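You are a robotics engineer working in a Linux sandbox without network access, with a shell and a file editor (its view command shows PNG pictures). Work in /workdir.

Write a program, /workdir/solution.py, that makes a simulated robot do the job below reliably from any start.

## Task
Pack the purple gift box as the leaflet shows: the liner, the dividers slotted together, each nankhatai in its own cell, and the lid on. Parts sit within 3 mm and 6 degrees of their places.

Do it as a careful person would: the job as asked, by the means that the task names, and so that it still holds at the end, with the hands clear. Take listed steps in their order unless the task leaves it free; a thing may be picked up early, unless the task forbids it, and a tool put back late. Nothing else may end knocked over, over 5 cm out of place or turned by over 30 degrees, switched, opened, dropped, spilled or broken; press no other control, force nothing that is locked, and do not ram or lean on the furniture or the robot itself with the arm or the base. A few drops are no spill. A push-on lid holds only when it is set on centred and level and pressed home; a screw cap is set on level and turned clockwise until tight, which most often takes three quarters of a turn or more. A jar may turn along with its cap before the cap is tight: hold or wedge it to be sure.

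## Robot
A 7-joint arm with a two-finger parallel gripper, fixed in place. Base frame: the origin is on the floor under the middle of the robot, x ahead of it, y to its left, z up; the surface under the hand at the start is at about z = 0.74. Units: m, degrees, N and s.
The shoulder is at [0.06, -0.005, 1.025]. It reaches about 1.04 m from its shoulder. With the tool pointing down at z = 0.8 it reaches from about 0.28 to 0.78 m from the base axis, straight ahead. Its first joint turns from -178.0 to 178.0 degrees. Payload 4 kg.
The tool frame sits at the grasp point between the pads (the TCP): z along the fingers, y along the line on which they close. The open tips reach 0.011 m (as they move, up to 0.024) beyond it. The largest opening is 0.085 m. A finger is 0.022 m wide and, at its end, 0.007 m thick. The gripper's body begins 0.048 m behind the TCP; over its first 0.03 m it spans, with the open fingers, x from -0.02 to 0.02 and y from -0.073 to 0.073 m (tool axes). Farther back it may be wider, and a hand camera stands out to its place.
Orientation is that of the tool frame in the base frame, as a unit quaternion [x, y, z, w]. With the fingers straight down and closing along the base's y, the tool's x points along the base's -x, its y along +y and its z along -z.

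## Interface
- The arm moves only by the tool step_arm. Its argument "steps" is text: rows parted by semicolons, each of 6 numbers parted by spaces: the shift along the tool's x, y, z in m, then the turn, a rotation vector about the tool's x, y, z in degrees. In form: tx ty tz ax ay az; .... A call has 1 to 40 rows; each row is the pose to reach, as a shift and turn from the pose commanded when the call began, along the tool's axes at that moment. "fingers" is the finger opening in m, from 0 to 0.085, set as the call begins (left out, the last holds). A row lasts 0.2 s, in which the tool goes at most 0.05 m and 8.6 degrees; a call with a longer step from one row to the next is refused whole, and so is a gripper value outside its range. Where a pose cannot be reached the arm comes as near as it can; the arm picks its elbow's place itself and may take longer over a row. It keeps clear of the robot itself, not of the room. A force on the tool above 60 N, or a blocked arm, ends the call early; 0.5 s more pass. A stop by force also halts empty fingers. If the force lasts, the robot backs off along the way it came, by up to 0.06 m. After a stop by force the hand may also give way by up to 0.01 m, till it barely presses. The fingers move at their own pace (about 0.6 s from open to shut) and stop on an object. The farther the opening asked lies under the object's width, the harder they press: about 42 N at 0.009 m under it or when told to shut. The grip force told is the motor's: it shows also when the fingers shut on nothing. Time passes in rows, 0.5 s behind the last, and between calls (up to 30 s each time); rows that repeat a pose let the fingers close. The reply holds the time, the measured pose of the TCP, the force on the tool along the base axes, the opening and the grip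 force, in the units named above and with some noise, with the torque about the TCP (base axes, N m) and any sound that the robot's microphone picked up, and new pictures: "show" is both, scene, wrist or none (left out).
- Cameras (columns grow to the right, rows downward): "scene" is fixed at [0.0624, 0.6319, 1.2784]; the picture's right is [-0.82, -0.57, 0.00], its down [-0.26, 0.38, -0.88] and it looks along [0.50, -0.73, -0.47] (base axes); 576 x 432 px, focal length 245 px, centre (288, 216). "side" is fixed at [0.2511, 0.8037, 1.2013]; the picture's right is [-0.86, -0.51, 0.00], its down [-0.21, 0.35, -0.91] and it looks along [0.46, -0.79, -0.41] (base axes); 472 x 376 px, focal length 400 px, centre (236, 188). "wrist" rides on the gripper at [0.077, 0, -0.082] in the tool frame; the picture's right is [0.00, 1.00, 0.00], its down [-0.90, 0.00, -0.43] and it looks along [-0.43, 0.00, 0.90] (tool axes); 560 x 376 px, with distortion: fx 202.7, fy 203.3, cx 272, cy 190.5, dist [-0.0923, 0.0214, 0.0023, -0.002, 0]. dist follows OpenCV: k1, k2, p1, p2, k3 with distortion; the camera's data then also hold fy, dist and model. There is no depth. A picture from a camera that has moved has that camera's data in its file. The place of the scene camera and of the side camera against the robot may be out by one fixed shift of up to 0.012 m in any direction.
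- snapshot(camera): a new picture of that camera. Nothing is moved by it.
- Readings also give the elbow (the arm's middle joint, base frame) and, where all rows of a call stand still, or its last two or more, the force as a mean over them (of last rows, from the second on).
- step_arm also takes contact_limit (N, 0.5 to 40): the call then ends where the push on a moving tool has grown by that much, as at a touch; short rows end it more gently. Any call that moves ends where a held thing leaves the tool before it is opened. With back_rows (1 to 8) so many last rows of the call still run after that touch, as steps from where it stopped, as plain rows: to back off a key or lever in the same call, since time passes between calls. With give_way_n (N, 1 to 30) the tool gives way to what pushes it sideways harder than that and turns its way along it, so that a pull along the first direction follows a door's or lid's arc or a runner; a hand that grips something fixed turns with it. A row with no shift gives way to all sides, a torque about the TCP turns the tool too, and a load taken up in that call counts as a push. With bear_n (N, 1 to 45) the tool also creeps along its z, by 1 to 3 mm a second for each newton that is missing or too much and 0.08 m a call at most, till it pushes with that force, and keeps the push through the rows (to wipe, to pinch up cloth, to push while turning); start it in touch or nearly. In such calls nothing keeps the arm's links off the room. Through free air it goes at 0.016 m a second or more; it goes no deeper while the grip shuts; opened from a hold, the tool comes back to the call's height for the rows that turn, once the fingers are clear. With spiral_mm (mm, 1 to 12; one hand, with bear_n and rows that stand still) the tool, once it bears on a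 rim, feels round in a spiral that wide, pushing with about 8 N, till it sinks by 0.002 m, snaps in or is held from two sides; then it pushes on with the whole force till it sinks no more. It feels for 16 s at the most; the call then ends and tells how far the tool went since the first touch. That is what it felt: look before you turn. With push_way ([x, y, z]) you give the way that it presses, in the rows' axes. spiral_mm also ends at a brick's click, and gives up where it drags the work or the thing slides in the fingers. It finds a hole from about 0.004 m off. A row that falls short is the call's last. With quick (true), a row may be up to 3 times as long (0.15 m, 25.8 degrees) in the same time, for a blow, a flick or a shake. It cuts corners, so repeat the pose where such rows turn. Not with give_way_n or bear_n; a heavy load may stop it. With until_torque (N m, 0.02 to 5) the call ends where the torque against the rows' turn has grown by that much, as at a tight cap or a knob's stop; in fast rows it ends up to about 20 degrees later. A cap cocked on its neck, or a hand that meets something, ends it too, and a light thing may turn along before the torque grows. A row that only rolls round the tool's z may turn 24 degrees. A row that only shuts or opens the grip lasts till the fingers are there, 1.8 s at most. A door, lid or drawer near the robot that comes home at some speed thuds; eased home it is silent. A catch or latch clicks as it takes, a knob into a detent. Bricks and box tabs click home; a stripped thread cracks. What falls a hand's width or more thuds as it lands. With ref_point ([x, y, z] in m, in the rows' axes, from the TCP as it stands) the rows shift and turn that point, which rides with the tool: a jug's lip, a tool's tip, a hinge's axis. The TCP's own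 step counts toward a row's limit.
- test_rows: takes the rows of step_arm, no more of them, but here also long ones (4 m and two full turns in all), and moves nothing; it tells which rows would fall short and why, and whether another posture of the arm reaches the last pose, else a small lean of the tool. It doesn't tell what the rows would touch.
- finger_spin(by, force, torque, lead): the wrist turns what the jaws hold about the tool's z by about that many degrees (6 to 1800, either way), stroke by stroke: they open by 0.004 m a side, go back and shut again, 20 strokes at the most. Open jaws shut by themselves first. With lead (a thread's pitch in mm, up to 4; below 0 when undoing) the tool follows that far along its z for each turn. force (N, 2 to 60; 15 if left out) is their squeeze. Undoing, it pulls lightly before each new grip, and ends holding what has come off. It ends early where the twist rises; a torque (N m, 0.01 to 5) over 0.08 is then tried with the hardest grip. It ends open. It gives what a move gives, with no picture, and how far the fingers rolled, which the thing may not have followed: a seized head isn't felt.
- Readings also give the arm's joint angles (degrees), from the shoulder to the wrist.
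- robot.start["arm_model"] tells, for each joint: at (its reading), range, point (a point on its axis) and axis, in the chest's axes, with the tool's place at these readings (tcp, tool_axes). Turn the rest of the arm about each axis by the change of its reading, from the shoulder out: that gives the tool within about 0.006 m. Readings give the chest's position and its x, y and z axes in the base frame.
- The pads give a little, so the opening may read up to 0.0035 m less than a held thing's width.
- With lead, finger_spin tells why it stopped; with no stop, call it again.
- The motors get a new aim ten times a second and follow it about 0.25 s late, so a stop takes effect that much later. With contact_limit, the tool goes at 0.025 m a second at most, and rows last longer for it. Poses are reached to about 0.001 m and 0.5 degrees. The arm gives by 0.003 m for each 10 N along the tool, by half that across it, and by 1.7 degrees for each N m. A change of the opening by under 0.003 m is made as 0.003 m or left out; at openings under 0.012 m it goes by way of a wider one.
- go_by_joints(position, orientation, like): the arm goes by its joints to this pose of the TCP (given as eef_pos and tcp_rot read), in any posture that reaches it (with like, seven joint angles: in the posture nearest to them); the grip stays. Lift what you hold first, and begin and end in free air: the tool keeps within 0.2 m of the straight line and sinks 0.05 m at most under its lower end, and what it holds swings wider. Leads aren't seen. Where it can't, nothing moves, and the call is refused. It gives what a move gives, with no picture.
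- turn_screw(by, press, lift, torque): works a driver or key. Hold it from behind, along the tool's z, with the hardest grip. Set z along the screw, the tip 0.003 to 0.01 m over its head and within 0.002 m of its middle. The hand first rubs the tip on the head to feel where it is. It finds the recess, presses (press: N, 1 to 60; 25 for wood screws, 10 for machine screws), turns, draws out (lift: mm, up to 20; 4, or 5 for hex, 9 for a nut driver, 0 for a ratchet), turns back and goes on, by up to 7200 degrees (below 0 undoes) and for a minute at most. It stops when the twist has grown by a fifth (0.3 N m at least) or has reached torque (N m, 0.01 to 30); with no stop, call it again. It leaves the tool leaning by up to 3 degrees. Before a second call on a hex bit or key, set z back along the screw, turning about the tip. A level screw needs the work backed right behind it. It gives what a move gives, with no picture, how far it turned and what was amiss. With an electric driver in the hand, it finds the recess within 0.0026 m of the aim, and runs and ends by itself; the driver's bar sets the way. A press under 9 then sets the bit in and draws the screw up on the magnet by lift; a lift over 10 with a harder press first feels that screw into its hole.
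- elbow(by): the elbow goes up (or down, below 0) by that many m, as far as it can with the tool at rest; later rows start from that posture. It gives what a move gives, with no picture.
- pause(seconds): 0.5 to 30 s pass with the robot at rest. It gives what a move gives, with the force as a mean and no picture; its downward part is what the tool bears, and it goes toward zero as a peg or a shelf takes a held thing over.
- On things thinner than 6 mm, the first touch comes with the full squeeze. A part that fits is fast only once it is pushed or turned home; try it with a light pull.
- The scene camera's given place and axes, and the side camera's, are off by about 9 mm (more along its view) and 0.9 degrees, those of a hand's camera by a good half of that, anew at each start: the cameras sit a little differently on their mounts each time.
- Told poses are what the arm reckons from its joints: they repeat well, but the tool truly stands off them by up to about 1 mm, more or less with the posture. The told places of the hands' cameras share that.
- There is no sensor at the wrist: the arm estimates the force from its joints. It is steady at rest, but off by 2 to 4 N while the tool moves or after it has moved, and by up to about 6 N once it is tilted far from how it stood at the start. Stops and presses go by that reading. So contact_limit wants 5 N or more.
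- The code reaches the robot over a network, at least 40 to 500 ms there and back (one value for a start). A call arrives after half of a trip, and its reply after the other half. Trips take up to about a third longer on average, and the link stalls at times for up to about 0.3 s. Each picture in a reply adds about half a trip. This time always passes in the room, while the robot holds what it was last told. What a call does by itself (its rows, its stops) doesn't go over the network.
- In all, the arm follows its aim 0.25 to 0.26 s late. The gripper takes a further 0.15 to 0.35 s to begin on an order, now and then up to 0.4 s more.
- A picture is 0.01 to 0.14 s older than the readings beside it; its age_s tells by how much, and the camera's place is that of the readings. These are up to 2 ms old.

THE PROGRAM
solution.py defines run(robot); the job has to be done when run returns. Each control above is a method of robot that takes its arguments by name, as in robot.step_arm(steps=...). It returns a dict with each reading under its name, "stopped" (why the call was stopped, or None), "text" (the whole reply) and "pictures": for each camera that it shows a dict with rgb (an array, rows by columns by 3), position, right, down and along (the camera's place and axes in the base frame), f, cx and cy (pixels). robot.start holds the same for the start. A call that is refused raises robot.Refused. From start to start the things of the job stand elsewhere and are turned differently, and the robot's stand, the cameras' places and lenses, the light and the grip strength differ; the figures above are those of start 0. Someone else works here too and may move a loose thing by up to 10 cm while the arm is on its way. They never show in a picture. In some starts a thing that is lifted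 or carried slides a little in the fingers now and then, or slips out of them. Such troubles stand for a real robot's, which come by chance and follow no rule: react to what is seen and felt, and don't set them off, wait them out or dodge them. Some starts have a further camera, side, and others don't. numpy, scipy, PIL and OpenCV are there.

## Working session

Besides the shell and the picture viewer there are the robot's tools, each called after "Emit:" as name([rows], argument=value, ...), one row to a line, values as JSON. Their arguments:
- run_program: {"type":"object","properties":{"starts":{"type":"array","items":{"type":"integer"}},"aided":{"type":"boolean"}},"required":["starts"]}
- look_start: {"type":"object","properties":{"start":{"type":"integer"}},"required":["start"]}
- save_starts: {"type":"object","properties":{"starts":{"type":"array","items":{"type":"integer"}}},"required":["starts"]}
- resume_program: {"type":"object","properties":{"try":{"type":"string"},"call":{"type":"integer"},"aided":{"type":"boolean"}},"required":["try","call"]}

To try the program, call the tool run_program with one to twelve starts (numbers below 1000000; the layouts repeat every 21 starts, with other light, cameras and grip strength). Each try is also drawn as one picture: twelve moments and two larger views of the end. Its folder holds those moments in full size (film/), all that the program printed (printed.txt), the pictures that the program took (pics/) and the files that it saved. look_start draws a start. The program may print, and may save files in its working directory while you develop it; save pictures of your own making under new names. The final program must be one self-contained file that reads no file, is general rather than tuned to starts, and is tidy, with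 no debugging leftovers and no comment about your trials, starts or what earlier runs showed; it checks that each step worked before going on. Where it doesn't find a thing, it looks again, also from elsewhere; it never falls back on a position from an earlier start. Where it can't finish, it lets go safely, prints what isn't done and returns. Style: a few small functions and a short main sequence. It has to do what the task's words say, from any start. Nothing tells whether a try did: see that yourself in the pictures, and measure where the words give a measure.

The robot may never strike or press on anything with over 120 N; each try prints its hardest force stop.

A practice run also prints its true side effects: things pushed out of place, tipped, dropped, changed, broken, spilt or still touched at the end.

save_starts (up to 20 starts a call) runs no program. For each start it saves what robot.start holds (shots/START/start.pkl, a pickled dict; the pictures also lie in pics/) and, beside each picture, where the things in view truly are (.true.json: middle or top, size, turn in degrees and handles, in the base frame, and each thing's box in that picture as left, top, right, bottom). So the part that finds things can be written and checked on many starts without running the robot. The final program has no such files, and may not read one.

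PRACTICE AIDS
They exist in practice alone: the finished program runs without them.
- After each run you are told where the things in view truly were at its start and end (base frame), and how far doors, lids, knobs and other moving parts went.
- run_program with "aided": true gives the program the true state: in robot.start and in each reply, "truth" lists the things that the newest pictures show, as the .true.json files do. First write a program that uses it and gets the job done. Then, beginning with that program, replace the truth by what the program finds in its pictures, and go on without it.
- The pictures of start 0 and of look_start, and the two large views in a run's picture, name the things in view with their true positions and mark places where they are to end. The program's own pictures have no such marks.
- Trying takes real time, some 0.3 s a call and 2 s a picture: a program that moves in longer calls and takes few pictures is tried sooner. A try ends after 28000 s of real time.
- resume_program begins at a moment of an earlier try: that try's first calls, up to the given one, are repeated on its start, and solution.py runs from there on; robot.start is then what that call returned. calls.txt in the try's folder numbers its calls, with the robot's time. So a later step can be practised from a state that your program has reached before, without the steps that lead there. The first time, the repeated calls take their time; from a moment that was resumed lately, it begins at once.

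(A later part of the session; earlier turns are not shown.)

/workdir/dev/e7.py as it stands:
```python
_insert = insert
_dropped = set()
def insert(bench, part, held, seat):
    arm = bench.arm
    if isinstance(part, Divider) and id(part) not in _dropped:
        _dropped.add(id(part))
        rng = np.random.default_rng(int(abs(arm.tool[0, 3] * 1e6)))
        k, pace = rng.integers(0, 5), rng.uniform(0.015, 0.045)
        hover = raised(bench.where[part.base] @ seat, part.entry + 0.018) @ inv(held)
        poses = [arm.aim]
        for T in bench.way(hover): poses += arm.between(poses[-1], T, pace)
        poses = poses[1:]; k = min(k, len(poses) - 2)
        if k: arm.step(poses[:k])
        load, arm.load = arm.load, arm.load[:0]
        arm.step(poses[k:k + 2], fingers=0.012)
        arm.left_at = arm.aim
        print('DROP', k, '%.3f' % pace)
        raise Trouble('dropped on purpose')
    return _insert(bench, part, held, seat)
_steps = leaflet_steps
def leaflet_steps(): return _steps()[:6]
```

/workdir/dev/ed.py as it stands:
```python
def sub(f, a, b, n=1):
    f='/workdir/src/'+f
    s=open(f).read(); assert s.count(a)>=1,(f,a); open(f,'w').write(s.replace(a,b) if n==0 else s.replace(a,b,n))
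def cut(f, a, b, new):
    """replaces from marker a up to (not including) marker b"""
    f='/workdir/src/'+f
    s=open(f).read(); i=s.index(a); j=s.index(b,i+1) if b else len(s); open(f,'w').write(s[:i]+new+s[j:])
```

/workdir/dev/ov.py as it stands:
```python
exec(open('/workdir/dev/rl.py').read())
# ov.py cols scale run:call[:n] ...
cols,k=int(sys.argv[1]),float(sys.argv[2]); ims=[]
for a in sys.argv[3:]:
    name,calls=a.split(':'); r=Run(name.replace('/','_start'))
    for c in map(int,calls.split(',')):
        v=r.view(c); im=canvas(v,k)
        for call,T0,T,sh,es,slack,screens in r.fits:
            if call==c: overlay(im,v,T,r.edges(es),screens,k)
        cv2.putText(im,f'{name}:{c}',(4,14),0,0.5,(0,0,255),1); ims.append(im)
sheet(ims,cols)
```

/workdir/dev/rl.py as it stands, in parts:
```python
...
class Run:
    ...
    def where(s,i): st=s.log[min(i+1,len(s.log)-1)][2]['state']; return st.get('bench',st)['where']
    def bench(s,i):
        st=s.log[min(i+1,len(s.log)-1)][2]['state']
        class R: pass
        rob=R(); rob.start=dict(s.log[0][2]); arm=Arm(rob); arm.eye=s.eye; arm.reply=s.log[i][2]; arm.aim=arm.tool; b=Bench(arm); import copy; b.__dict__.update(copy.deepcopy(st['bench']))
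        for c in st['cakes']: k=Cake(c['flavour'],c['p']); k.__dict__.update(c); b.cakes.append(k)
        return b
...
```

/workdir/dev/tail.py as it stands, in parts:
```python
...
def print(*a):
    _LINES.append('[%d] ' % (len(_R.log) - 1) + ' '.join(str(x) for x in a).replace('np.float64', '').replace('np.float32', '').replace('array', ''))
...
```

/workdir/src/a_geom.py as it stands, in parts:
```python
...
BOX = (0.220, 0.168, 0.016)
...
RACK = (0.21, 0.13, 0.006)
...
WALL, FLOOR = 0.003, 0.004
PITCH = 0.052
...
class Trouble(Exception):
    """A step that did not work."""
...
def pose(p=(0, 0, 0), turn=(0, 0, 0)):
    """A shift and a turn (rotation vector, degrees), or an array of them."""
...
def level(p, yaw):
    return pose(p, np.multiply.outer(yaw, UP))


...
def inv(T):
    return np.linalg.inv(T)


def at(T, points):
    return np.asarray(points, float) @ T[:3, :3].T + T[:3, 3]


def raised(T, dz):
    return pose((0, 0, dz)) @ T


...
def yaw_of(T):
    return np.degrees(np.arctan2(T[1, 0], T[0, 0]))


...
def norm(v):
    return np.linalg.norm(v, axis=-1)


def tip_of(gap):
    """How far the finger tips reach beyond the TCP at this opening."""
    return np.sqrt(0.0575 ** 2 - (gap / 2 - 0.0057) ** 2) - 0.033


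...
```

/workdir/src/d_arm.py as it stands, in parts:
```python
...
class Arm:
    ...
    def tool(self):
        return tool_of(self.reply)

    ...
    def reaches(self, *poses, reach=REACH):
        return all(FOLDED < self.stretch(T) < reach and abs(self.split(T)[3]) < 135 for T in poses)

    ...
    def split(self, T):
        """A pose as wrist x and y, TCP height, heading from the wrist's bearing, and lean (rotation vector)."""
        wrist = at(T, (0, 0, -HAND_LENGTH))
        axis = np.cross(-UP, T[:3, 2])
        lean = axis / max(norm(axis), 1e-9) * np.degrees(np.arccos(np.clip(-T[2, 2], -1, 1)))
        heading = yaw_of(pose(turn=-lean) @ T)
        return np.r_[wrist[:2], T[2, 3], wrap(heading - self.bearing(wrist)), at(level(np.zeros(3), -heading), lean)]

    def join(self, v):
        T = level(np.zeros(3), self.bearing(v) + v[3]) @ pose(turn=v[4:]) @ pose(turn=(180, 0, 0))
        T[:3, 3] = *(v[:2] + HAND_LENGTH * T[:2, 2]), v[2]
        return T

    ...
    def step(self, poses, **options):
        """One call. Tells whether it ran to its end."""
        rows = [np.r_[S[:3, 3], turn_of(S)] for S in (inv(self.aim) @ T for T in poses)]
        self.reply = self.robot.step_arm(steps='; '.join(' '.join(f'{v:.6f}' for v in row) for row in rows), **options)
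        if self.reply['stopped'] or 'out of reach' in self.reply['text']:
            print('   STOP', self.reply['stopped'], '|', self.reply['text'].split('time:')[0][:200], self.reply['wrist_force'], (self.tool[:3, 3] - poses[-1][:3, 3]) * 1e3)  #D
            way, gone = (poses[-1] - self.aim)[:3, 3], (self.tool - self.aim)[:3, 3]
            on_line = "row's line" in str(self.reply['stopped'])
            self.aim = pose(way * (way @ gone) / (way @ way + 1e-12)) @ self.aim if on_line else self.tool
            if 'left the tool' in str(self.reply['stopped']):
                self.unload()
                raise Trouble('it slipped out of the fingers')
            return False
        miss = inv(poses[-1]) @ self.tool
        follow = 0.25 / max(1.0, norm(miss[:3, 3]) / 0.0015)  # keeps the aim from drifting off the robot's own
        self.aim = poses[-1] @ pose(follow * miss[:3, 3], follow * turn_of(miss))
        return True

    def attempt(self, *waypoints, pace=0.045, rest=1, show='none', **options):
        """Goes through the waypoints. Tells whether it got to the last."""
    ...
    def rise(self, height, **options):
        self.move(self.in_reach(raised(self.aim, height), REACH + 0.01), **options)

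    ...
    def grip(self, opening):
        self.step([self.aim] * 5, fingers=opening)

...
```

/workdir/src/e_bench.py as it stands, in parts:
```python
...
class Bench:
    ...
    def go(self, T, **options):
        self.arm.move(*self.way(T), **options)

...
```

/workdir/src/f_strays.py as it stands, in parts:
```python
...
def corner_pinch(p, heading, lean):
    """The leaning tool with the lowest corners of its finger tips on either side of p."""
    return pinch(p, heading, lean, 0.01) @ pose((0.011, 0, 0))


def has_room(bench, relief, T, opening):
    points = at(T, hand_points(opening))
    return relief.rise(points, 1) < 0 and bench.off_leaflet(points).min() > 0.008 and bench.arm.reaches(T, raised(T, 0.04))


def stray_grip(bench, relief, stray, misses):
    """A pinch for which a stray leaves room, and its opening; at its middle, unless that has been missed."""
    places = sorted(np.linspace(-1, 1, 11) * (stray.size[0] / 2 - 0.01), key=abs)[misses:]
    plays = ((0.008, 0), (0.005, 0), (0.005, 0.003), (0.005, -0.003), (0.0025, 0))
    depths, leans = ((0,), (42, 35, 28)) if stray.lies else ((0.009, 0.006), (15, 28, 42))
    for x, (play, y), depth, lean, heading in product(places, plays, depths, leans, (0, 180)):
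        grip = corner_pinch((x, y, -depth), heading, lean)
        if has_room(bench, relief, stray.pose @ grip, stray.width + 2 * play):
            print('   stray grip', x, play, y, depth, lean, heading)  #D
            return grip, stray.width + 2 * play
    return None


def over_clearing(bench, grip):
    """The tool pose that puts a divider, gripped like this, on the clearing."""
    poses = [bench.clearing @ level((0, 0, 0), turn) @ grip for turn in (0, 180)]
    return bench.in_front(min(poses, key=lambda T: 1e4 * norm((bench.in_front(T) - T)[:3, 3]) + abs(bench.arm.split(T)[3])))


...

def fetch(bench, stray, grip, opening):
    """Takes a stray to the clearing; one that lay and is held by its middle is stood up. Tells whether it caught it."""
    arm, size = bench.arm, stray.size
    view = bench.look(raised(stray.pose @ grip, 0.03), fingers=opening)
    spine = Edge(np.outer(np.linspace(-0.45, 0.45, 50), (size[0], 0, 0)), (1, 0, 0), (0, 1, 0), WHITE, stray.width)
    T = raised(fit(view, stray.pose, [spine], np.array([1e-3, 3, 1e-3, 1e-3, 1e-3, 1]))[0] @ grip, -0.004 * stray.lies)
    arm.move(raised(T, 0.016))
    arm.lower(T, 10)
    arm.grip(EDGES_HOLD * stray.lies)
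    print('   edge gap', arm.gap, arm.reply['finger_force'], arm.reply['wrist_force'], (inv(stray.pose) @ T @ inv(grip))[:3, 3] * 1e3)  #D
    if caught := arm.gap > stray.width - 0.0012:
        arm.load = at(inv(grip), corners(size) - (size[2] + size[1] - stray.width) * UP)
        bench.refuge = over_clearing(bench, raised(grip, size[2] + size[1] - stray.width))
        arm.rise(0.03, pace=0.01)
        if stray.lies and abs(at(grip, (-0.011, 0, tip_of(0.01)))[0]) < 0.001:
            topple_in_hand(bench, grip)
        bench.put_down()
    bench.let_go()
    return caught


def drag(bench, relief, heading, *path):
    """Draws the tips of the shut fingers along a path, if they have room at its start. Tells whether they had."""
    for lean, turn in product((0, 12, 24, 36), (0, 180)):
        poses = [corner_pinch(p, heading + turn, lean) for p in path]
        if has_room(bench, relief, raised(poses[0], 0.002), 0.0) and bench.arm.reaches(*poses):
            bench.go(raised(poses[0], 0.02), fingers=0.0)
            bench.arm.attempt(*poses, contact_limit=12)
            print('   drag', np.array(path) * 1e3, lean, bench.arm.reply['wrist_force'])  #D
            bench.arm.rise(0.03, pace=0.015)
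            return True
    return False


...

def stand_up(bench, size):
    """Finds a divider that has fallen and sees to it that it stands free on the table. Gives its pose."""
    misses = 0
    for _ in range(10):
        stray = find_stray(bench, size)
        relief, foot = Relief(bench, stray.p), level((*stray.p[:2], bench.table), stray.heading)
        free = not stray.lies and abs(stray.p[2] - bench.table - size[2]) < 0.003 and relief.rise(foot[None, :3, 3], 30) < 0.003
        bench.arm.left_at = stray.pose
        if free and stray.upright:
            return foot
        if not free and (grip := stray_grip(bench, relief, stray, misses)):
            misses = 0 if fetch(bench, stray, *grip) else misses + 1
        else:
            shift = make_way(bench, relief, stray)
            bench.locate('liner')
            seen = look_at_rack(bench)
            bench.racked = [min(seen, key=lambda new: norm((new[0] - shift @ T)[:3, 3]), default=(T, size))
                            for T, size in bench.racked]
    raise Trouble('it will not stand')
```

Emit:
run_program(starts=[105,107,109,114,119,123], aided=true)

```text
start 105: the program ran to its end; ended at 995 s after 425 calls; force stops 0; side effects: none; picture: runs/027_start105/film.png
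truly, at the start (base frame, m): gift box middle [0.728, -0.001, 0.748], turned -85.0 degrees; gold liner middle [0.55, -0.29, 0.752], turned -87.0 degrees; long divider middle [0.608, -0.007, 0.755], turned -90.0 degrees; long divider middle [0.582, -0.007, 0.755], turned -90.0 degrees; short divider middle [0.556, -0.007, 0.755], turned -90.0 degrees; short divider middle [0.53, -0.006, 0.755], turned -90.0 degrees; short divider middle [0.504, -0.006, 0.755], turned -90.0 degrees; pistachio nankhatai middle [0.98, 0.367, 0.754], turned 56.0 degrees; pistachio nankhatai middle [0.677, 0.327, 0.758], turned 120.0 degrees; pistachio nankhatai middle [0.761, 0.335, 0.758], turned -176.0 degrees; pistachio nankhatai middle [0.639, 0.432, 0.754], turned -171.0 degrees; rose nankhatai middle [0.584, 0.26, 0.758], turned -90.0 degrees; rose nankhatai middle [0.652, 0.26, 0.758], turned -90.0 degrees; rose nankhatai middle [0.728, 0.173, 0.758], turned -35.0 degrees; rose nankhatai middle [0.889, 0.313, 0.754], turned -59.0 degrees; cocoa nankhatai middle [0.58, 0.334, 0.758], turned 20.0 degrees
truly, at the end (base frame, m): gift box middle [0.728, -0.001, 0.748], turned -86.0 degrees; gold liner middle [0.728, -0.001, 0.756], turned -86.0 degrees; long divider middle [0.598, -0.006, 0.755], turned -91.0 degrees; long divider middle [0.577, -0.006, 0.755], turned -91.0 degrees; short divider middle [0.551, -0.006, 0.755], turned -91.0 degrees; short divider middle [0.525, -0.005, 0.755], turned -91.0 degrees; short divider middle [0.499, -0.005, 0.755], turned -91.0 degrees; pistachio nankhatai middle [0.98, 0.367, 0.754], turned 56.0 degrees; pistachio nankhatai middle [0.677, 0.327, 0.758], turned 120.0 degrees; pistachio nankhatai middle [0.761, 0.335, 0.758], turned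 -176.0 degrees; pistachio nankhatai middle [0.639, 0.432, 0.754], turned -171.0 degrees; rose nankhatai middle [0.584, 0.26, 0.758], turned -90.0 degrees; rose nankhatai middle [0.652, 0.26, 0.758], turned -90.0 degrees; rose nankhatai middle [0.728, 0.173, 0.758], turned -35.0 degrees; rose nankhatai middle [0.889, 0.313, 0.754], turned -59.0 degrees; cocoa nankhatai middle [0.58, 0.334, 0.758], turned 20.0 degrees

start 107: the program ran to its end; ended at 897 s after 467 calls; force stops 0; side effects: none; picture: runs/027_start107/film.png
truly, at the start (base frame, m): gift box middle [0.634, 0.21, 0.748], turned -47.0 degrees; gold liner middle [0.724, -0.12, 0.752], turned -41.0 degrees; long divider middle [0.517, 0.126, 0.755], turned -46.0 degrees; long divider middle [0.498, 0.108, 0.755], turned -46.0 degrees; short divider middle [0.479, 0.09, 0.755], turned -46.0 degrees; short divider middle [0.461, 0.072, 0.755], turned -46.0 degrees; short divider middle [0.442, 0.053, 0.755], turned -46.0 degrees; pistachio nankhatai middle [0.243, 0.466, 0.754], turned -84.0 degrees; pistachio nankhatai middle [0.499, 0.525, 0.754], turned -54.0 degrees; pistachio nankhatai middle [0.28, 0.311, 0.758], turned 81.0 degrees; pistachio nankhatai middle [0.546, 0.369, 0.758], turned -10.0 degrees; rose nankhatai middle [0.335, 0.279, 0.758], turned -45.0 degrees; rose nankhatai middle [0.383, 0.327, 0.758], turned -45.0 degrees; rose nankhatai middle [0.473, 0.415, 0.758], turned -170.0 degrees; rose nankhatai middle [0.356, 0.397, 0.758], turned 3.0 degrees; cocoa nankhatai middle [0.26, 0.21, 0.754], turned -155.0 degrees
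truly, at the end (base frame, m): gift box middle [0.634, 0.21, 0.748], turned -47.0 degrees; gold liner middle [0.634, 0.21, 0.756], turned -48.0 degrees; long divider middle [0.653, 0.228, 0.753], turned -47.0 degrees; long divider middle [0.673, -0.08, 0.741], turned -39.0 degrees; short divider middle [0.479, 0.089, 0.755], turned -46.0 degrees; short divider middle [0.46, 0.071, 0.755], turned -46.0 degrees; short divider middle [0.442, 0.053, 0.755], turned -46.0 degrees; pistachio nankhatai middle [0.243, 0.466, 0.754], turned -84.0 degrees; pistachio nankhatai middle [0.499, 0.525, 0.754], turned -54.0 degrees; pistachio nankhatai middle [0.28, 0.311, 0.758], turned 81.0 degrees; pistachio nankhatai middle [0.546, 0.369, 0.758], turned -10.0 degrees; rose nankhatai middle [0.335, 0.279, 0.758], turned -45.0 degrees; rose nankhatai middle [0.383, 0.327, 0.758], turned -45.0 degrees; rose nankhatai middle [0.473, 0.415, 0.758], turned -170.0 degrees; rose nankhatai middle [0.356, 0.397, 0.758], turned 3.0 degrees; cocoa nankhatai middle [0.26, 0.21, 0.754], turned -155.0 degrees

start 109: the program ran to its end; ended at 1107 s after 557 calls; force stops 0; side effects: none; picture: runs/027_start109/film.png
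truly, at the start (base frame, m): gift box middle [0.647, -0.092, 0.748], turned -95.0 degrees; gold liner middle [0.455, -0.398, 0.752], turned -88.0 degrees; long divider middle [0.503, -0.093, 0.755], turned -89.0 degrees; long divider middle [0.477, -0.093, 0.755], turned -89.0 degrees; short divider middle [0.451, -0.093, 0.755], turned -89.0 degrees; short divider middle [0.425, -0.094, 0.755], turned -89.0 degrees; short divider middle [0.399, -0.094, 0.755], turned -89.0 degrees; pistachio nankhatai middle [0.388, 0.09, 0.754], turned -96.0 degrees; pistachio nankhatai middle [0.491, 0.192, 0.758], turned -67.0 degrees; pistachio nankhatai middle [0.474, 0.292, 0.754], turned -31.0 degrees; pistachio nankhatai middle [0.675, 0.237, 0.758], turned -76.0 degrees; rose nankhatai middle [0.415, 0.194, 0.754], turned 169.0 degrees; rose nankhatai middle [0.552, 0.16, 0.758], turned -90.0 degrees; rose nankhatai middle [0.54, 0.36, 0.754], turned 99.0 degrees; rose nankhatai middle [0.877, 0.29, 0.754], turned -49.0 degrees; cocoa nankhatai middle [0.48, 0.11, 0.758], turned -4.0 degrees
truly, at the end (base frame, m): gift box middle [0.647, -0.092, 0.748], turned -95.0 degrees; gold liner middle [0.647, -0.092, 0.756], turned -96.0 degrees; long divider middle [0.673, -0.094, 0.753], turned 84.0 degrees; long divider middle [0.465, -0.352, 0.741], turned -93.0 degrees; short divider middle [0.432, -0.093, 0.755], turned -88.0 degrees; short divider middle [0.406, -0.094, 0.755], turned -88.0 degrees; short divider middle [0.38, -0.095, 0.755], turned -88.0 degrees; pistachio nankhatai middle [0.388, 0.09, 0.754], turned -96.0 degrees; pistachio nankhatai middle [0.491, 0.192, 0.758], turned -67.0 degrees; pistachio nankhatai middle [0.474, 0.292, 0.754], turned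 -31.0 degrees; pistachio nankhatai middle [0.675, 0.237, 0.758], turned -76.0 degrees; rose nankhatai middle [0.415, 0.194, 0.754], turned 169.0 degrees; rose nankhatai middle [0.552, 0.16, 0.758], turned -90.0 degrees; rose nankhatai middle [0.54, 0.36, 0.754], turned 99.0 degrees; rose nankhatai middle [0.877, 0.29, 0.754], turned -49.0 degrees; cocoa nankhatai middle [0.48, 0.11, 0.758], turned -4.0 degrees

start 114: the program ran to its end; ended at 977 s after 479 calls; force stops 0; side effects: none; picture: runs/027_start114/film.png
truly, at the start (base frame, m): gift box middle [0.621, 0.487, 0.748], turned 3.0 degrees; gold liner middle [0.869, 0.323, 0.752], turned 5.0 degrees; long divider middle [0.613, 0.353, 0.755], turned -5.0 degrees; long divider middle [0.61, 0.327, 0.755], turned -5.0 degrees; short divider middle [0.608, 0.301, 0.755], turned -5.0 degrees; short divider middle [0.606, 0.275, 0.755], turned -5.0 degrees; short divider middle [0.604, 0.249, 0.755], turned -5.0 degrees; pistachio nankhatai middle [0.245, 0.252, 0.754], turned -133.0 degrees; pistachio nankhatai middle [0.23, 0.673, 0.754], turned 73.0 degrees; pistachio nankhatai middle [0.312, 0.268, 0.754], turned -179.0 degrees; pistachio nankhatai middle [0.064, 0.417, 0.754], turned -168.0 degrees; rose nankhatai middle [0.34, 0.334, 0.758], turned 0.0 degrees; rose nankhatai middle [0.34, 0.402, 0.758], turned 0.0 degrees; rose nankhatai middle [0.41, 0.475, 0.758], turned 136.0 degrees; rose nankhatai middle [0.186, 0.426, 0.754], turned 94.0 degrees; cocoa nankhatai middle [0.26, 0.495, 0.758], turned 70.0 degrees
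truly, at the end (base frame, m): gift box middle [0.621, 0.487, 0.748], turned 3.0 degrees; gold liner middle [0.621, 0.487, 0.756], turned 3.0 degrees; long divider middle [0.623, 0.461, 0.753], turned 3.0 degrees; long divider middle [0.863, 0.328, 0.741], turned 3.0 degrees; short divider middle [0.608, 0.299, 0.755], turned -5.0 degrees; short divider middle [0.605, 0.273, 0.755], turned -5.0 degrees; short divider middle [0.603, 0.247, 0.755], turned -5.0 degrees; pistachio nankhatai middle [0.245, 0.252, 0.754], turned -133.0 degrees; pistachio nankhatai middle [0.23, 0.673, 0.754], turned 73.0 degrees; pistachio nankhatai middle [0.312, 0.268, 0.754], turned -179.0 degrees; pistachio nankhatai middle [0.064, 0.417, 0.754], turned -168.0 degrees; rose nankhatai middle [0.34, 0.334, 0.758], turned 0.0 degrees; rose nankhatai middle [0.34, 0.402, 0.758], turned 0.0 degrees; rose nankhatai middle [0.41, 0.475, 0.758], turned 136.0 degrees; rose nankhatai middle [0.186, 0.426, 0.754], turned 94.0 degrees; cocoa nankhatai middle [0.26, 0.495, 0.758], turned 70.0 degrees

start 119: the program ran to its end; ended at 626 s after 298 calls; force stops 0; side effects: none; picture: runs/027_start119/film.png
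truly, at the start (base frame, m): gift box middle [0.767, -0.005, 0.748], turned -47.0 degrees; gold liner middle [0.854, -0.344, 0.752], turned -47.0 degrees; long divider middle [0.694, -0.12, 0.755], turned -46.0 degrees; long divider middle [0.675, -0.139, 0.755], turned -46.0 degrees; short divider middle [0.656, -0.157, 0.755], turned -46.0 degrees; short divider middle [0.638, -0.175, 0.755], turned -46.0 degrees; short divider middle [0.619, -0.193, 0.755], turned -46.0 degrees; pistachio nankhatai middle [0.396, 0.231, 0.754], turned 119.0 degrees; pistachio nankhatai middle [0.489, -0.057, 0.754], turned 75.0 degrees; pistachio nankhatai middle [0.398, 0.025, 0.754], turned -158.0 degrees; pistachio nankhatai middle [0.537, 0.252, 0.758], turned -31.0 degrees; rose nankhatai middle [0.426, 0.122, 0.758], turned 75.0 degrees; rose nankhatai middle [0.525, 0.115, 0.758], turned -45.0 degrees; rose nankhatai middle [0.352, 0.167, 0.754], turned -74.0 degrees; rose nankhatai middle [0.621, 0.211, 0.758], turned -45.0 degrees; cocoa nankhatai middle [0.549, 0.03, 0.758], turned -122.0 degrees
truly, at the end (base frame, m): gift box middle [0.767, -0.005, 0.748], turned -47.0 degrees; gold liner middle [0.767, -0.005, 0.756], turned -47.0 degrees; long divider middle [0.785, 0.013, 0.753], turned -47.0 degrees; long divider middle [0.747, -0.022, 0.753], turned -47.0 degrees; short divider middle [0.766, -0.004, 0.753], turned 43.0 degrees; short divider middle [0.731, 0.034, 0.753], turned 43.0 degrees; short divider middle [0.802, -0.042, 0.753], turned 43.0 degrees; pistachio nankhatai middle [0.396, 0.231, 0.754], turned 119.0 degrees; pistachio nankhatai middle [0.489, -0.057, 0.754], turned 75.0 degrees; pistachio nankhatai middle [0.398, 0.025, 0.754],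 turned -158.0 degrees; pistachio nankhatai middle [0.537, 0.252, 0.758], turned -31.0 degrees; rose nankhatai middle [0.426, 0.122, 0.758], turned 75.0 degrees; rose nankhatai middle [0.525, 0.115, 0.758], turned -45.0 degrees; rose nankhatai middle [0.352, 0.167, 0.754], turned -74.0 degrees; rose nankhatai middle [0.621, 0.211, 0.758], turned -45.0 degrees; cocoa nankhatai middle [0.549, 0.03, 0.758], turned -122.0 degrees

start 123: the program ran to its end; ended at 529 s after 269 calls; force stops 0; side effects: none; picture: runs/027_start123/film.png
truly, at the start (base frame, m): gift box middle [0.707, 0.073, 0.748], turned -42.0 degrees; gold liner middle [0.764, -0.235, 0.752], turned -40.0 degrees; long divider middle [0.618, -0.046, 0.755], turned -45.0 degrees; long divider middle [0.6, -0.065, 0.755], turned -45.0 degrees; short divider middle [0.581, -0.083, 0.755], turned -45.0 degrees; short divider middle [0.563, -0.101, 0.755], turned -45.0 degrees; short divider middle [0.544, -0.12, 0.755], turned -45.0 degrees; pistachio nankhatai middle [0.438, -0.009, 0.754], turned -55.0 degrees; pistachio nankhatai middle [0.404, 0.235, 0.758], turned -45.0 degrees; pistachio nankhatai middle [0.453, 0.283, 0.758], turned -45.0 degrees; pistachio nankhatai middle [0.293, 0.317, 0.754], turned 157.0 degrees; rose nankhatai middle [0.406, 0.137, 0.758], turned -45.0 degrees; rose nankhatai middle [0.454, 0.185, 0.758], turned -45.0 degrees; rose nankhatai middle [0.313, 0.103, 0.754], turned 165.0 degrees; rose nankhatai middle [0.489, 0.342, 0.758], turned -6.0 degrees; cocoa nankhatai middle [0.465, 0.074, 0.758], turned 158.0 degrees
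truly, at the end (base frame, m): gift box middle [0.707, 0.073, 0.748], turned -42.0 degrees; gold liner middle [0.708, 0.073, 0.756], turned -42.0 degrees; long divider middle [0.725, 0.093, 0.753], turned -42.0 degrees; long divider middle [0.69, 0.054, 0.753], turned -42.0 degrees; short divider middle [0.707, 0.073, 0.753], turned 48.0 degrees; short divider middle [0.746, 0.038, 0.753], turned 48.0 degrees; short divider middle [0.669, 0.108, 0.753], turned 48.0 degrees; pistachio nankhatai middle [0.438, -0.009, 0.754], turned -55.0 degrees; pistachio nankhatai middle [0.404, 0.235, 0.758], turned -45.0 degrees; pistachio nankhatai middle [0.453, 0.283, 0.758], turned -45.0 degrees; pistachio nankhatai middle [0.293, 0.317, 0.754], turned 157.0 degrees; rose nankhatai middle [0.406, 0.137, 0.758], turned -45.0 degrees; rose nankhatai middle [0.454, 0.185, 0.758], turned -45.0 degrees; rose nankhatai middle [0.313, 0.103, 0.754], turned 165.0 degrees; rose nankhatai middle [0.489, 0.342, 0.758], turned -6.0 degrees; cocoa nankhatai middle [0.465, 0.074, 0.758], turned 158.0 degrees
```

```bash
cd /workdir && cat > dev/sn.py <<'EOF'
import sys,glob,re
for d in sorted(glob.glob(f'/workdir/runs/{sys.argv[1].replace("/","_start")}*')):
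    print('#####',d[14:]); out=[]
    for l in open(d+'/notes.txt'):
        if 'on purpose' in l: continue
        if len(sys.argv)>2:
            if re.search(sys.argv[2],l): print(re.sub(r' +',' ',re.sub(r"; the commanded pose[^|]*\||['(),]",'',l.rstrip()))[:170])
            continue
        n=l[:l.index(']')+1]; x=re.findall(r'-?\d+\.?\d*(?:e-?\d+)?',l[len(n):])
        if '==' in l: out.append('\n'+n+l.split()[2][:5])
        elif 'strips' in l and len(x)==12:
            a=x[:6] if float(x[0])>float(x[6]) else x[6:]; out.append(f"{n}{'STAND' if a==x[:6] else 'LIE'}({a[0]}/{min(x[0],x[6])} z{a[3][2:]} t{a[5]})")
        elif 'stray grip' in l: out.append('grip(%.0f %.1f %.0f d%.0f L%s)'%(*[float(v)*1e3 for v in x[:4]],x[4]))
        elif 'edge gap' in l: out.append('gap%.1f/%sN'%(float(x[0])*1e3,x[1]))
        elif 'toppled' in l: out.append('top%.1f'%(float(x[0])*1e3))
        elif 'drag' in l: out.append('DRAG(z%.0f %.0fmm)'%(float(x[2]),((float(x[6])-float(x[0]))**2+(float(x[7])-float(x[1]))**2)**.5))
        elif 'DROP' in l: out.append('drop')
        elif 'STOP' in l: out.append('stop')
        elif 'NOT DONE' in l: out.append('ND')
        elif re.search('TROUBLE|CRASH|Stopped',l): out.append(l.strip()[:330 if 'CRASH' in l else 90])
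    print(' '.join(out).strip())
EOF
python3 dev/sn.py 027
```

```text
##### 027_start105Traceback (most recent call last):
  File "/workdir/dev/sn.py", line 16, in <module>
    elif 'drag' in l: out.append('DRAG(z%.0f %.0fmm)'%(float(x[2]),((float(x[6])-float(x[0]))**2+(float(x[7])-float(x[1]))**2)**.5))
                                                                           ~^^^
IndexError: list index out of range
```

```bash
cd /workdir && sed -i "s/    for l in open(d+'\/notes.txt'):/    for l in open(d+'\/notes.txt').read().replace('\\\\n [',' [').split('\\\\n')[:-1]:/" dev/sn.py && python3 dev/sn.py 027 | cut -c1-900
```

```text
##### 027_start105
[10]liner 
[28]long drop ND [44]LIE(0.84/0.18 z756 t1) DRAG(z757 14mm) [53]LIE(0.85/0.20 z757 t1) DRAG(z757 14mm) [62]LIE(0.85/0.19 z756 t1) DRAG(z757 14mm) [71]LIE(0.85/0.25 z756 t0) DRAG(z757 14mm) [80]LIE(0.85/0.19 z756 t0) DRAG(z757 14mm) [89]LIE(0.85/0.26 z757 t0) DRAG(z757 14mm) [98]LIE(0.84/0.19 z756 t2) DRAG(z757 14mm) [107]LIE(0.85/0.19 z757 t0) DRAG(z757 14mm) [116]LIE(0.85/0.18 z757 t0) DRAG(z757 14mm) [125]LIE(0.85/0.19 z757 t1) DRAG(z757 14mm) [130] TROUBLE long divider: it will not stand ND [138]LIE(0.85/0.18 z757 t2) DRAG(z757 14mm) [147]LIE(0.85/0.19 z757 t0) DRAG(z757 14mm) [156]LIE(0.84/0.18 z757 t0) DRAG(z757 14mm) [165]LIE(0.85/0.18 z756 t0) DRAG(z757 14mm) [174]LIE(0.85/0.19 z757 t1) DRAG(z757 14mm) [183]LIE(0.85/0.19 z756 t0) DRAG(z757 14mm) [192]LIE(0.85/0.21 z757 t1) DRAG(z757 14mm) [201]LIE(0.85/0.19 z757 t0) DRAG(z757 14mm) [210]LIE(0.85/0.20 z757 t0) DRAG(z757 14mm) [219]
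##### 027_start107
[10]liner 
[29]long drop ND [45]STAND(0.80/0.18 z772 t0) grip(0 8.0 0 d9 L15) gap1.9/26.1N [60]STAND(0.77/0.14 z758 t0) 
[76]long drop ND [91]LIE(0.84/0.20 z757 t0) grip(-92 8.0 0 d0 L42) gap18.1/7.5N stop [96] TROUBLE long divider: it slipped out of the fingers ND [104]LIE(0.84/0.20 z757 t1) [108]LIE(0.85/0.20 z757 t0) grip(-92 8.0 0 d0 L42) gap18.1/6.6N [121]LIE(0.73/0.19 z742 t0) [125]LIE(0.77/0.17 z743 t0) grip(0 8.0 0 d0 L42) gap15.1/0.3N [135]LIE(0.79/0.17 z743 t0) grip(-18 8.0 0 d0 L42) gap18.1/6.5N [148]LIE(0.77/0.17 z742 t0) grip(0 8.0 0 d0 L42) gap15.1/0.1N [158]LIE(0.77/0.18 z743 t0) grip(-18 8.0 0 d0 L42) gap18.1/6.9N [171]LIE(0.76/0.17 z743 t0) grip(0 8.0 0 d0 L42) gap15.7/0.1N [181]LIE(0.78/0.18 z743 t0) grip(-18 8.0 0 d0 L42) gap18.1/6.3N [194]LIE(0.78/0.18 z743 t1) grip(0 8.0 0 d0 L42) gap15.7/0.0N [204]LIE(0.79/0.18 z742 t0) grip(-18 8.0 0 d0 L42) gap18.1/7.7N [217]LIE(0.78/0.17 z743 t0) grip(0 8.0 0 d0 L42) gap15.7/0.1N [223] TROUBLE long divider: it will not stand ND [231]LIE(0.77/0.17 z
##### 027_start109
[10]liner 
[26]long drop ND [42]STAND(0.81/0.19 z774 t7) grip(0 8.0 0 d9 L15) gap1.9/33.3N [57]STAND(0.74/0.16 z758 t0) 
[71]long drop ND [87]LIE(0.77/0.19 z743 t0) DRAG(z746 18mm) [96]LIE(0.78/0.19 z743 t0) grip(0 5.0 3 d0 L28) gap15.1/0.2N [106]LIE(0.76/0.18 z742 t0) grip(-18 8.0 0 d0 L35) gap18.0/6.8N [119]LIE(0.78/0.20 z742 t0) grip(0 8.0 0 d0 L42) gap16.1/0.9N [129]LIE(0.79/0.20 z743 t1) grip(-18 8.0 0 d0 L42) gap18.0/5.9N [142]LIE(0.79/0.20 z742 t0) grip(0 8.0 0 d0 L42) gap15.6/0.1N [152]LIE(0.77/0.20 z743 t0) grip(-18 8.0 0 d0 L42) gap18.0/6.9N [165]LIE(0.79/0.20 z742 t0) grip(0 8.0 0 d0 L42) gap15.1/0.1N [175]LIE(0.79/0.20 z742 t0) grip(-18 8.0 0 d0 L42) gap18.0/8.4N [188]LIE(0.80/0.21 z742 t0) grip(0 8.0 0 d0 L42) gap15.6/0.1N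 [194] TROUBLE long divider: it will not stand ND [202]LIE(0.79/0.19 z743 t0) grip(0 8.0 0 d0 L42) gap15.1/0.4N [212]LIE(0.78/0.20 z742 t0) grip(-18 8.0 0 d0 L42) gap18.0/7.3N [225]LIE(0.79/0.20 z742 t0) grip(0 8.0 0 d0 L42) gap15.1/0.0N [235]LIE(0.79/0.19 z743 t0) grip(-18 8
##### 027_start114
[10]liner 
[28]long drop ND [44]STAND(0.79/0.17 z769 t3) grip(0 8.0 0 d9 L15) gap1.9/37.5N stop [60]STAND(0.76/0.15 z761 t2) 
[75]long drop ND [91]STAND(0.71/0.14 z771 t0) grip(0 8.0 0 d9 L15) gap1.9/37.3N [106]STAND(0.77/0.16 z761 t2) stop [112] TROUBLE long divider: it slipped out of the fingers ND [120]LIE(0.80/0.15 z749 t3) [124]LIE(0.83/0.19 z75 t4) grip(0 8.0 0 d0 L42) gap15.7/0.2N [134]LIE(0.82/0.18 z75 t4) grip(-18 8.0 0 d0 L42) gap17.9/8.0N [147]LIE(0.74/0.15 z742 t0) grip(0 8.0 0 d0 L42) gap15.7/0.0N [157]LIE(0.79/0.19 z742 t1) grip(-18 8.0 0 d0 L42) gap17.9/8.7N [170]LIE(0.78/0.15 z742 t0) grip(0 8.0 0 d0 L42) gap15.4/0.7N [180]LIE(0.79/0.19 z742 t0) grip(-18 8.0 0 d0 L42) gap17.9/10.8N [193]LIE(0.77/0.16 z743 t0) grip(0 8.0 0 d0 L42) gap15.7/0.3N [203]LIE(0.79/0.19 z743 t0) grip(-18 8.0 0 d0 L42) gap17.9/6.8N [216]LIE(0.77/0.15 z742 t1) grip(0 8.0 0 d0 L42) gap15.7/0.7N [226]LIE(0.79/0.19 z742 t0) grip(-18 8.0 0 d0 L42) gap17.9/7.8N [235] TROUBLE long divider: it will not stand ND [243]LIE(0.76/0.16
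##### 027_start119
[10]liner 
[25]long drop ND [40]STAND(0.83/0.15 z764 t0) grip(0 8.0 0 d9 L15) gap1.9/31.2N [55]STAND(0.76/0.16 z761 t2) 
[70]long drop ND [86]STAND(0.76/0.15 z758 t0) grip(0 8.0 0 d9 L15) gap1.9/30.8N stop [102]STAND(0.74/0.16 z76 t1) 
[115]short drop ND [130]LIE(0.89/0.23 z756 t0) grip(0 8.0 0 d0 L42) gap18.1/10.7N top1.9 [150]STAND(0.81/0.13 z758 t0) 
[167]short drop ND [182]LIE(0.88/0.30 z757 t0) DRAG(z757 14mm) [191]LIE(0.88/0.30 z756 t0) DRAG(z757 14mm) [200]LIE(0.88/0.29 z757 t0) DRAG(z757 14mm) [209]LIE(0.88/0.29 z756 t0) grip(27 8.0 0 d0 L42) stop gap20.0/14.8N [223]STAND(0.63/0.56 z758 t0) 
[237]short [242]STAND(0.15/0.07 z763 t0) [246]LIE(0.82/0.17 z743 t0) grip(0 8.0 0 d0 L42) gap18.1/8.8N top1.9 [266]STAND(0.81/0.12 z758 t0) drop ND [281]STAND(0.83/0.16 z758 t0)
##### 027_start123
[10]liner 
[27]long drop ND [43]LIE(0.79/0.19 z758 t7) grip(0 8.0 0 d0 L42) gap17.5/6.9N top2.0 [63]STAND(0.62/0.12 z756 t0) 
[78]long drop ND [94]STAND(0.74/0.16 z757 t0) grip(0 8.0 0 d9 L15) gap2.0/29.0N [109]STAND(0.66/0.14 z756 t0) 
[122]short drop ND [138]LIE(0.77/0.18 z752 t7) grip(0 8.0 0 d0 L42) gap17.9/10.4N top2.0 [158]STAND(0.68/0.16 z756 t0) 
[171]short drop ND [187]LIE(0.85/0.19 z749 t0) grip(0 8.0 0 d0 L42) gap17.9/9.7N top2.0 [207]STAND(0.70/0.16 z756 t0) 
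[221]short drop ND [237]STAND(0.77/0.17 z765 t5) grip(0 8.0 0 d9 L15) gap2.0/28.0N [252]STAND(0.67/0.15 z756 t0)
```

```bash
cd /workdir && awk -F'[][]' '$2>=167 && $2<=213' runs/027_start119/notes.txt | grep -e divider -e 'find rack' | cut -c1-120; python3 dev/ov.py 3 1 027/114:58,104,122 027/119:53,196,205
```

```text
[167] == short divider
[168]    find rack 1.00
[168]    divider 0.153 0.98 [ 0.638 -0.175  0.746] 134.5
[168]    divider 0.153 0.98 [ 0.62  -0.193  0.746] 134.5
[169]    take short divider 1.00 [ 0.431  0.321 -0.   ] [ 0.638 -0.175  0.746] 134.48743688446
[174] TROUBLE short divider: dropped on purpose
[187]    find rack 0.91
[187]    divider 0.153 0.98 [ 0.62  -0.193  0.746] 134.5
[196]    find rack 0.92
[196]    divider 0.153 0.98 [ 0.62  -0.193  0.746] 134.5
[205]    find rack 0.92
[205]    divider 0.153 0.98 [ 0.619 -0.193  0.746] 134.5
```

View /workdir/v/a.png

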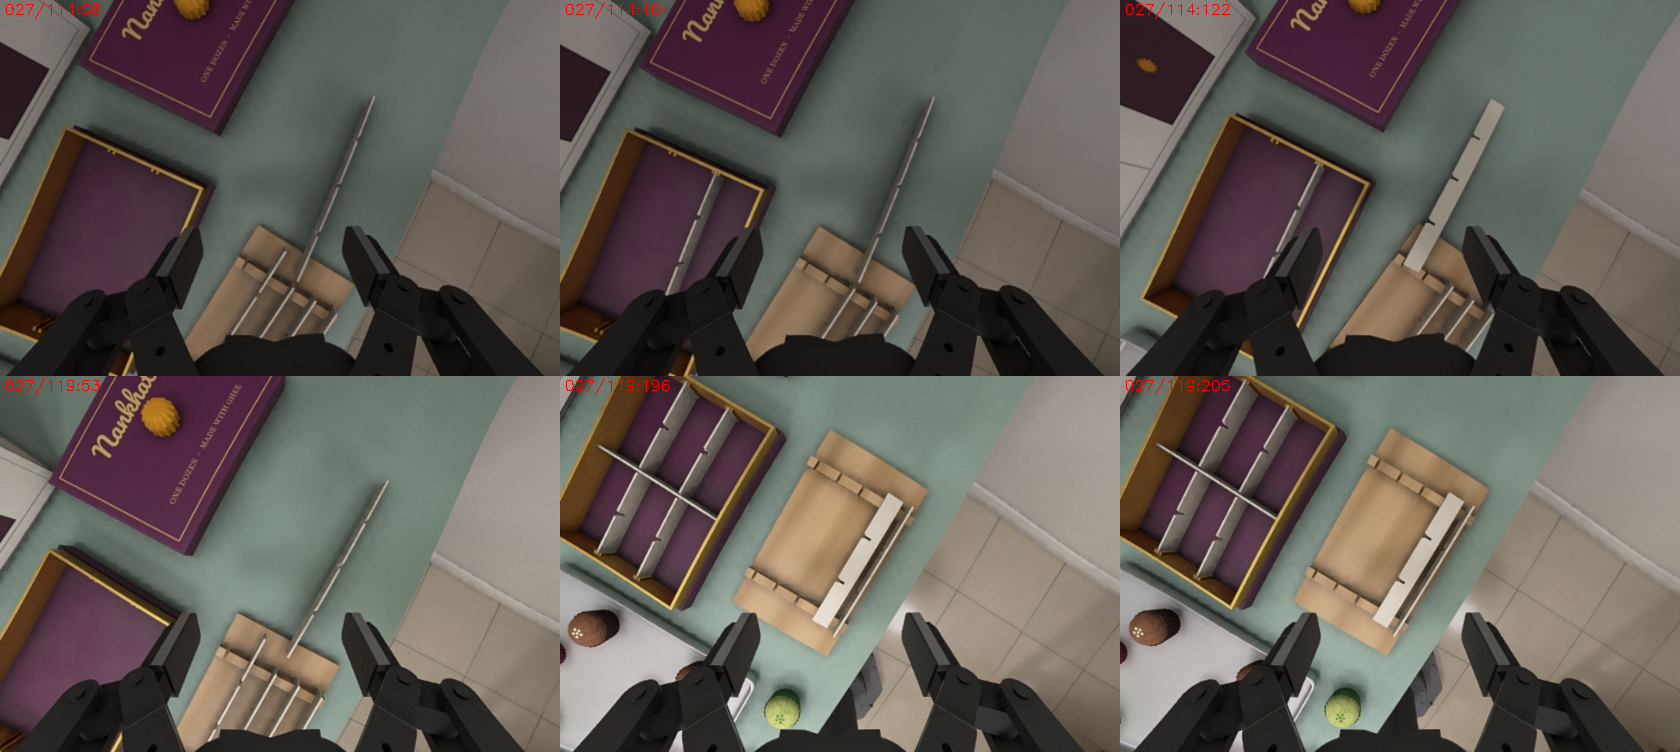

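```bash
cd /workdir && python3 - <<'EOF'
exec(open('dev/ed.py').read())
cut('f_strays.py', "def stray_grip", "def over_clearing", '''def stray_grip(bench, relief, stray, misses):
    """A pinch between a stray's notches for which there is room, at its middle unless that has been missed.
    Gives the tool's pose on the stray, the opening, and whether it is at the middle."""
    places = [0] + [side * x for x in np.arange(PITCH / 4, stray.size[0] / 2 - 0.007, PITCH / 2) for side in (1, -1)]
    plays = ((0.008, 0), (0.005, 0), (0.005, 0.003), (0.005, -0.003), (0.0025, 0))
    depths = (0,) if stray.lies else (0.009, 0.006)
    for x, (play, y), depth, lean, way in product(places[misses:], plays, depths, (42, 35, 28), (1, -1)):
        grip, opening = corner_pinch((x - 0.004 * way, y, -depth), 90 - 90 * way, lean), stray.width + 2 * play
        if all(has_room(bench, relief, stray.pose @ grip, gap) for gap in (opening, stray.width)):
            print('   stray grip', x, play, y, depth, lean, way)  #D
            return grip, opening, x == 0
    return None


''')
sub('f_strays.py', "def fetch(bench, stray, grip, opening):", "def fetch(bench, stray, grip, opening, at_middle):")
sub('f_strays.py', "if stray.lies and abs(at(grip, (-0.011, 0, tip_of(0.01)))[0]) < 0.001:", "if stray.lies and at_middle:")
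sub('f_strays.py', "if caught := arm.gap > stray.width - 0.0012:", "if caught := abs(arm.gap - stray.width) < 0.0012:")
cut('f_strays.py', "def drag(", "def stand_up", '''def drag(bench, relief, p, heading, shift, push, depth=0.0025):
    """Feels for a surface near p with the shut fingers, and draws them along, aiming `push` below it.
    Tells whether there was room for that."""
    arm = bench.arm
    for lean, turn in product((0, 12, 24, 36), (0, 180)):
        T = corner_pinch(p, heading + turn, lean)
        if has_room(bench, relief, raised(T, 0.002), 0.0) and arm.reaches(pose(shift) @ T):
            bench.go(raised(T, 0.02), fingers=0.0)
            arm.attempt(raised(T, -depth), contact_limit=10)
            print('   drag', p * 1e3, shift * 1e3, lean, arm.reply['wrist_force'], (arm.tool - T)[2, 3] * 1e3)  #D
            T[2, 3] = arm.tool[2, 3] - push
            arm.attempt(T, pose(shift) @ T, contact_limit=15)
            arm.rise(0.03, pace=0.015)
            return True
    return False


def make_way(bench, relief, stray):
    """Draws the box or the rack a little away from a stray beside it, or else the stray away from what is next to it.
    Gives the rack's shift."""
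    across = level(stray.p, stray.heading)[:3, 1]
    for name, size, floor in (('box', BOX, FLOOR), ('rack', RACK, RACK[2])):
        T = bench.where[name]
        gap = np.max(abs(at(inv(T), stray.p))[:2] - np.array(size[:2]) / 2)
        shift = (0.026 - gap) * across * np.sign(across @ (T[:3, 3] - stray.p))
        spots = sorted(product(np.arange(-0.04, 0.041, 0.004), repeat=2), key=norm)
        if 0 < gap < 0.02 and any(drag(bench, relief, at(T, (*spot, floor)), yaw_of(T), shift, 0.0015) for spot in spots):
            return shift * (name == 'rack')
    way = min((across, -across), key=lambda w: sum(relief.rise(stray.p[None] + d * w, 5) for d in (0.008, 0.016, 0.024)))
    if any(drag(bench, relief, stray.p + d * way, stray.heading, 0.012 * way, 0.0005, 0.003 + 0.009 * abs(stray.pose[2, 1]))
           for d in (0.006, 0.008)):
        return np.zeros(3)
    raise Trouble('the fingers cannot get at it')


''')
sub('f_strays.py', "norm((new[0] - shift @ T)[:3, 3])", "norm((new[0] - T)[:3, 3] - shift)")
sub('f_strays.py', "abs(stray.p[2] - bench.table - size[2]) < 0.003 and relief.rise(foot[None, :3, 3], 30) < 0.003", "abs(stray.p[2] - bench.table - size[2]) < 0.003 and relief.rise(foot[None, :3, 3], 30) < 0.003 and abs(stray.pose[2, 0]) < 0.02")
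sub('d_arm.py', """        follow = 0.25 / max(1.0, norm(miss[:3, 3]) / 0.0015)  # keeps the aim from drifting off the robot's own
""", """        follow = 0 if 'contact_limit' in options else 0.25 / max(1.0, norm(miss[:3, 3]) / 0.0015)
""")
sub('d_arm.py', '''        """One call. Tells whether it ran to its end."""''', '''        """One call. Keeps the aim in step with the pose that the robot has been told. Tells whether it ran to its end."""''')
EOF
sed -i "s/((float(x\[6\])-float(x\[0\]))\*\*2+(float(x\[7\])-float(x\[1\]))\*\*2)\*\*.5))/(float(x[3])**2+float(x[4])**2)**.5)+' %sN %.1f'%(x[9],float(x[10])))/" dev/sn.py
cat >> dev/e7.py <<'EOF'
TRIES = 3
EOF
dev/build.sh dev/e7.py
```

```text
(no output)
```

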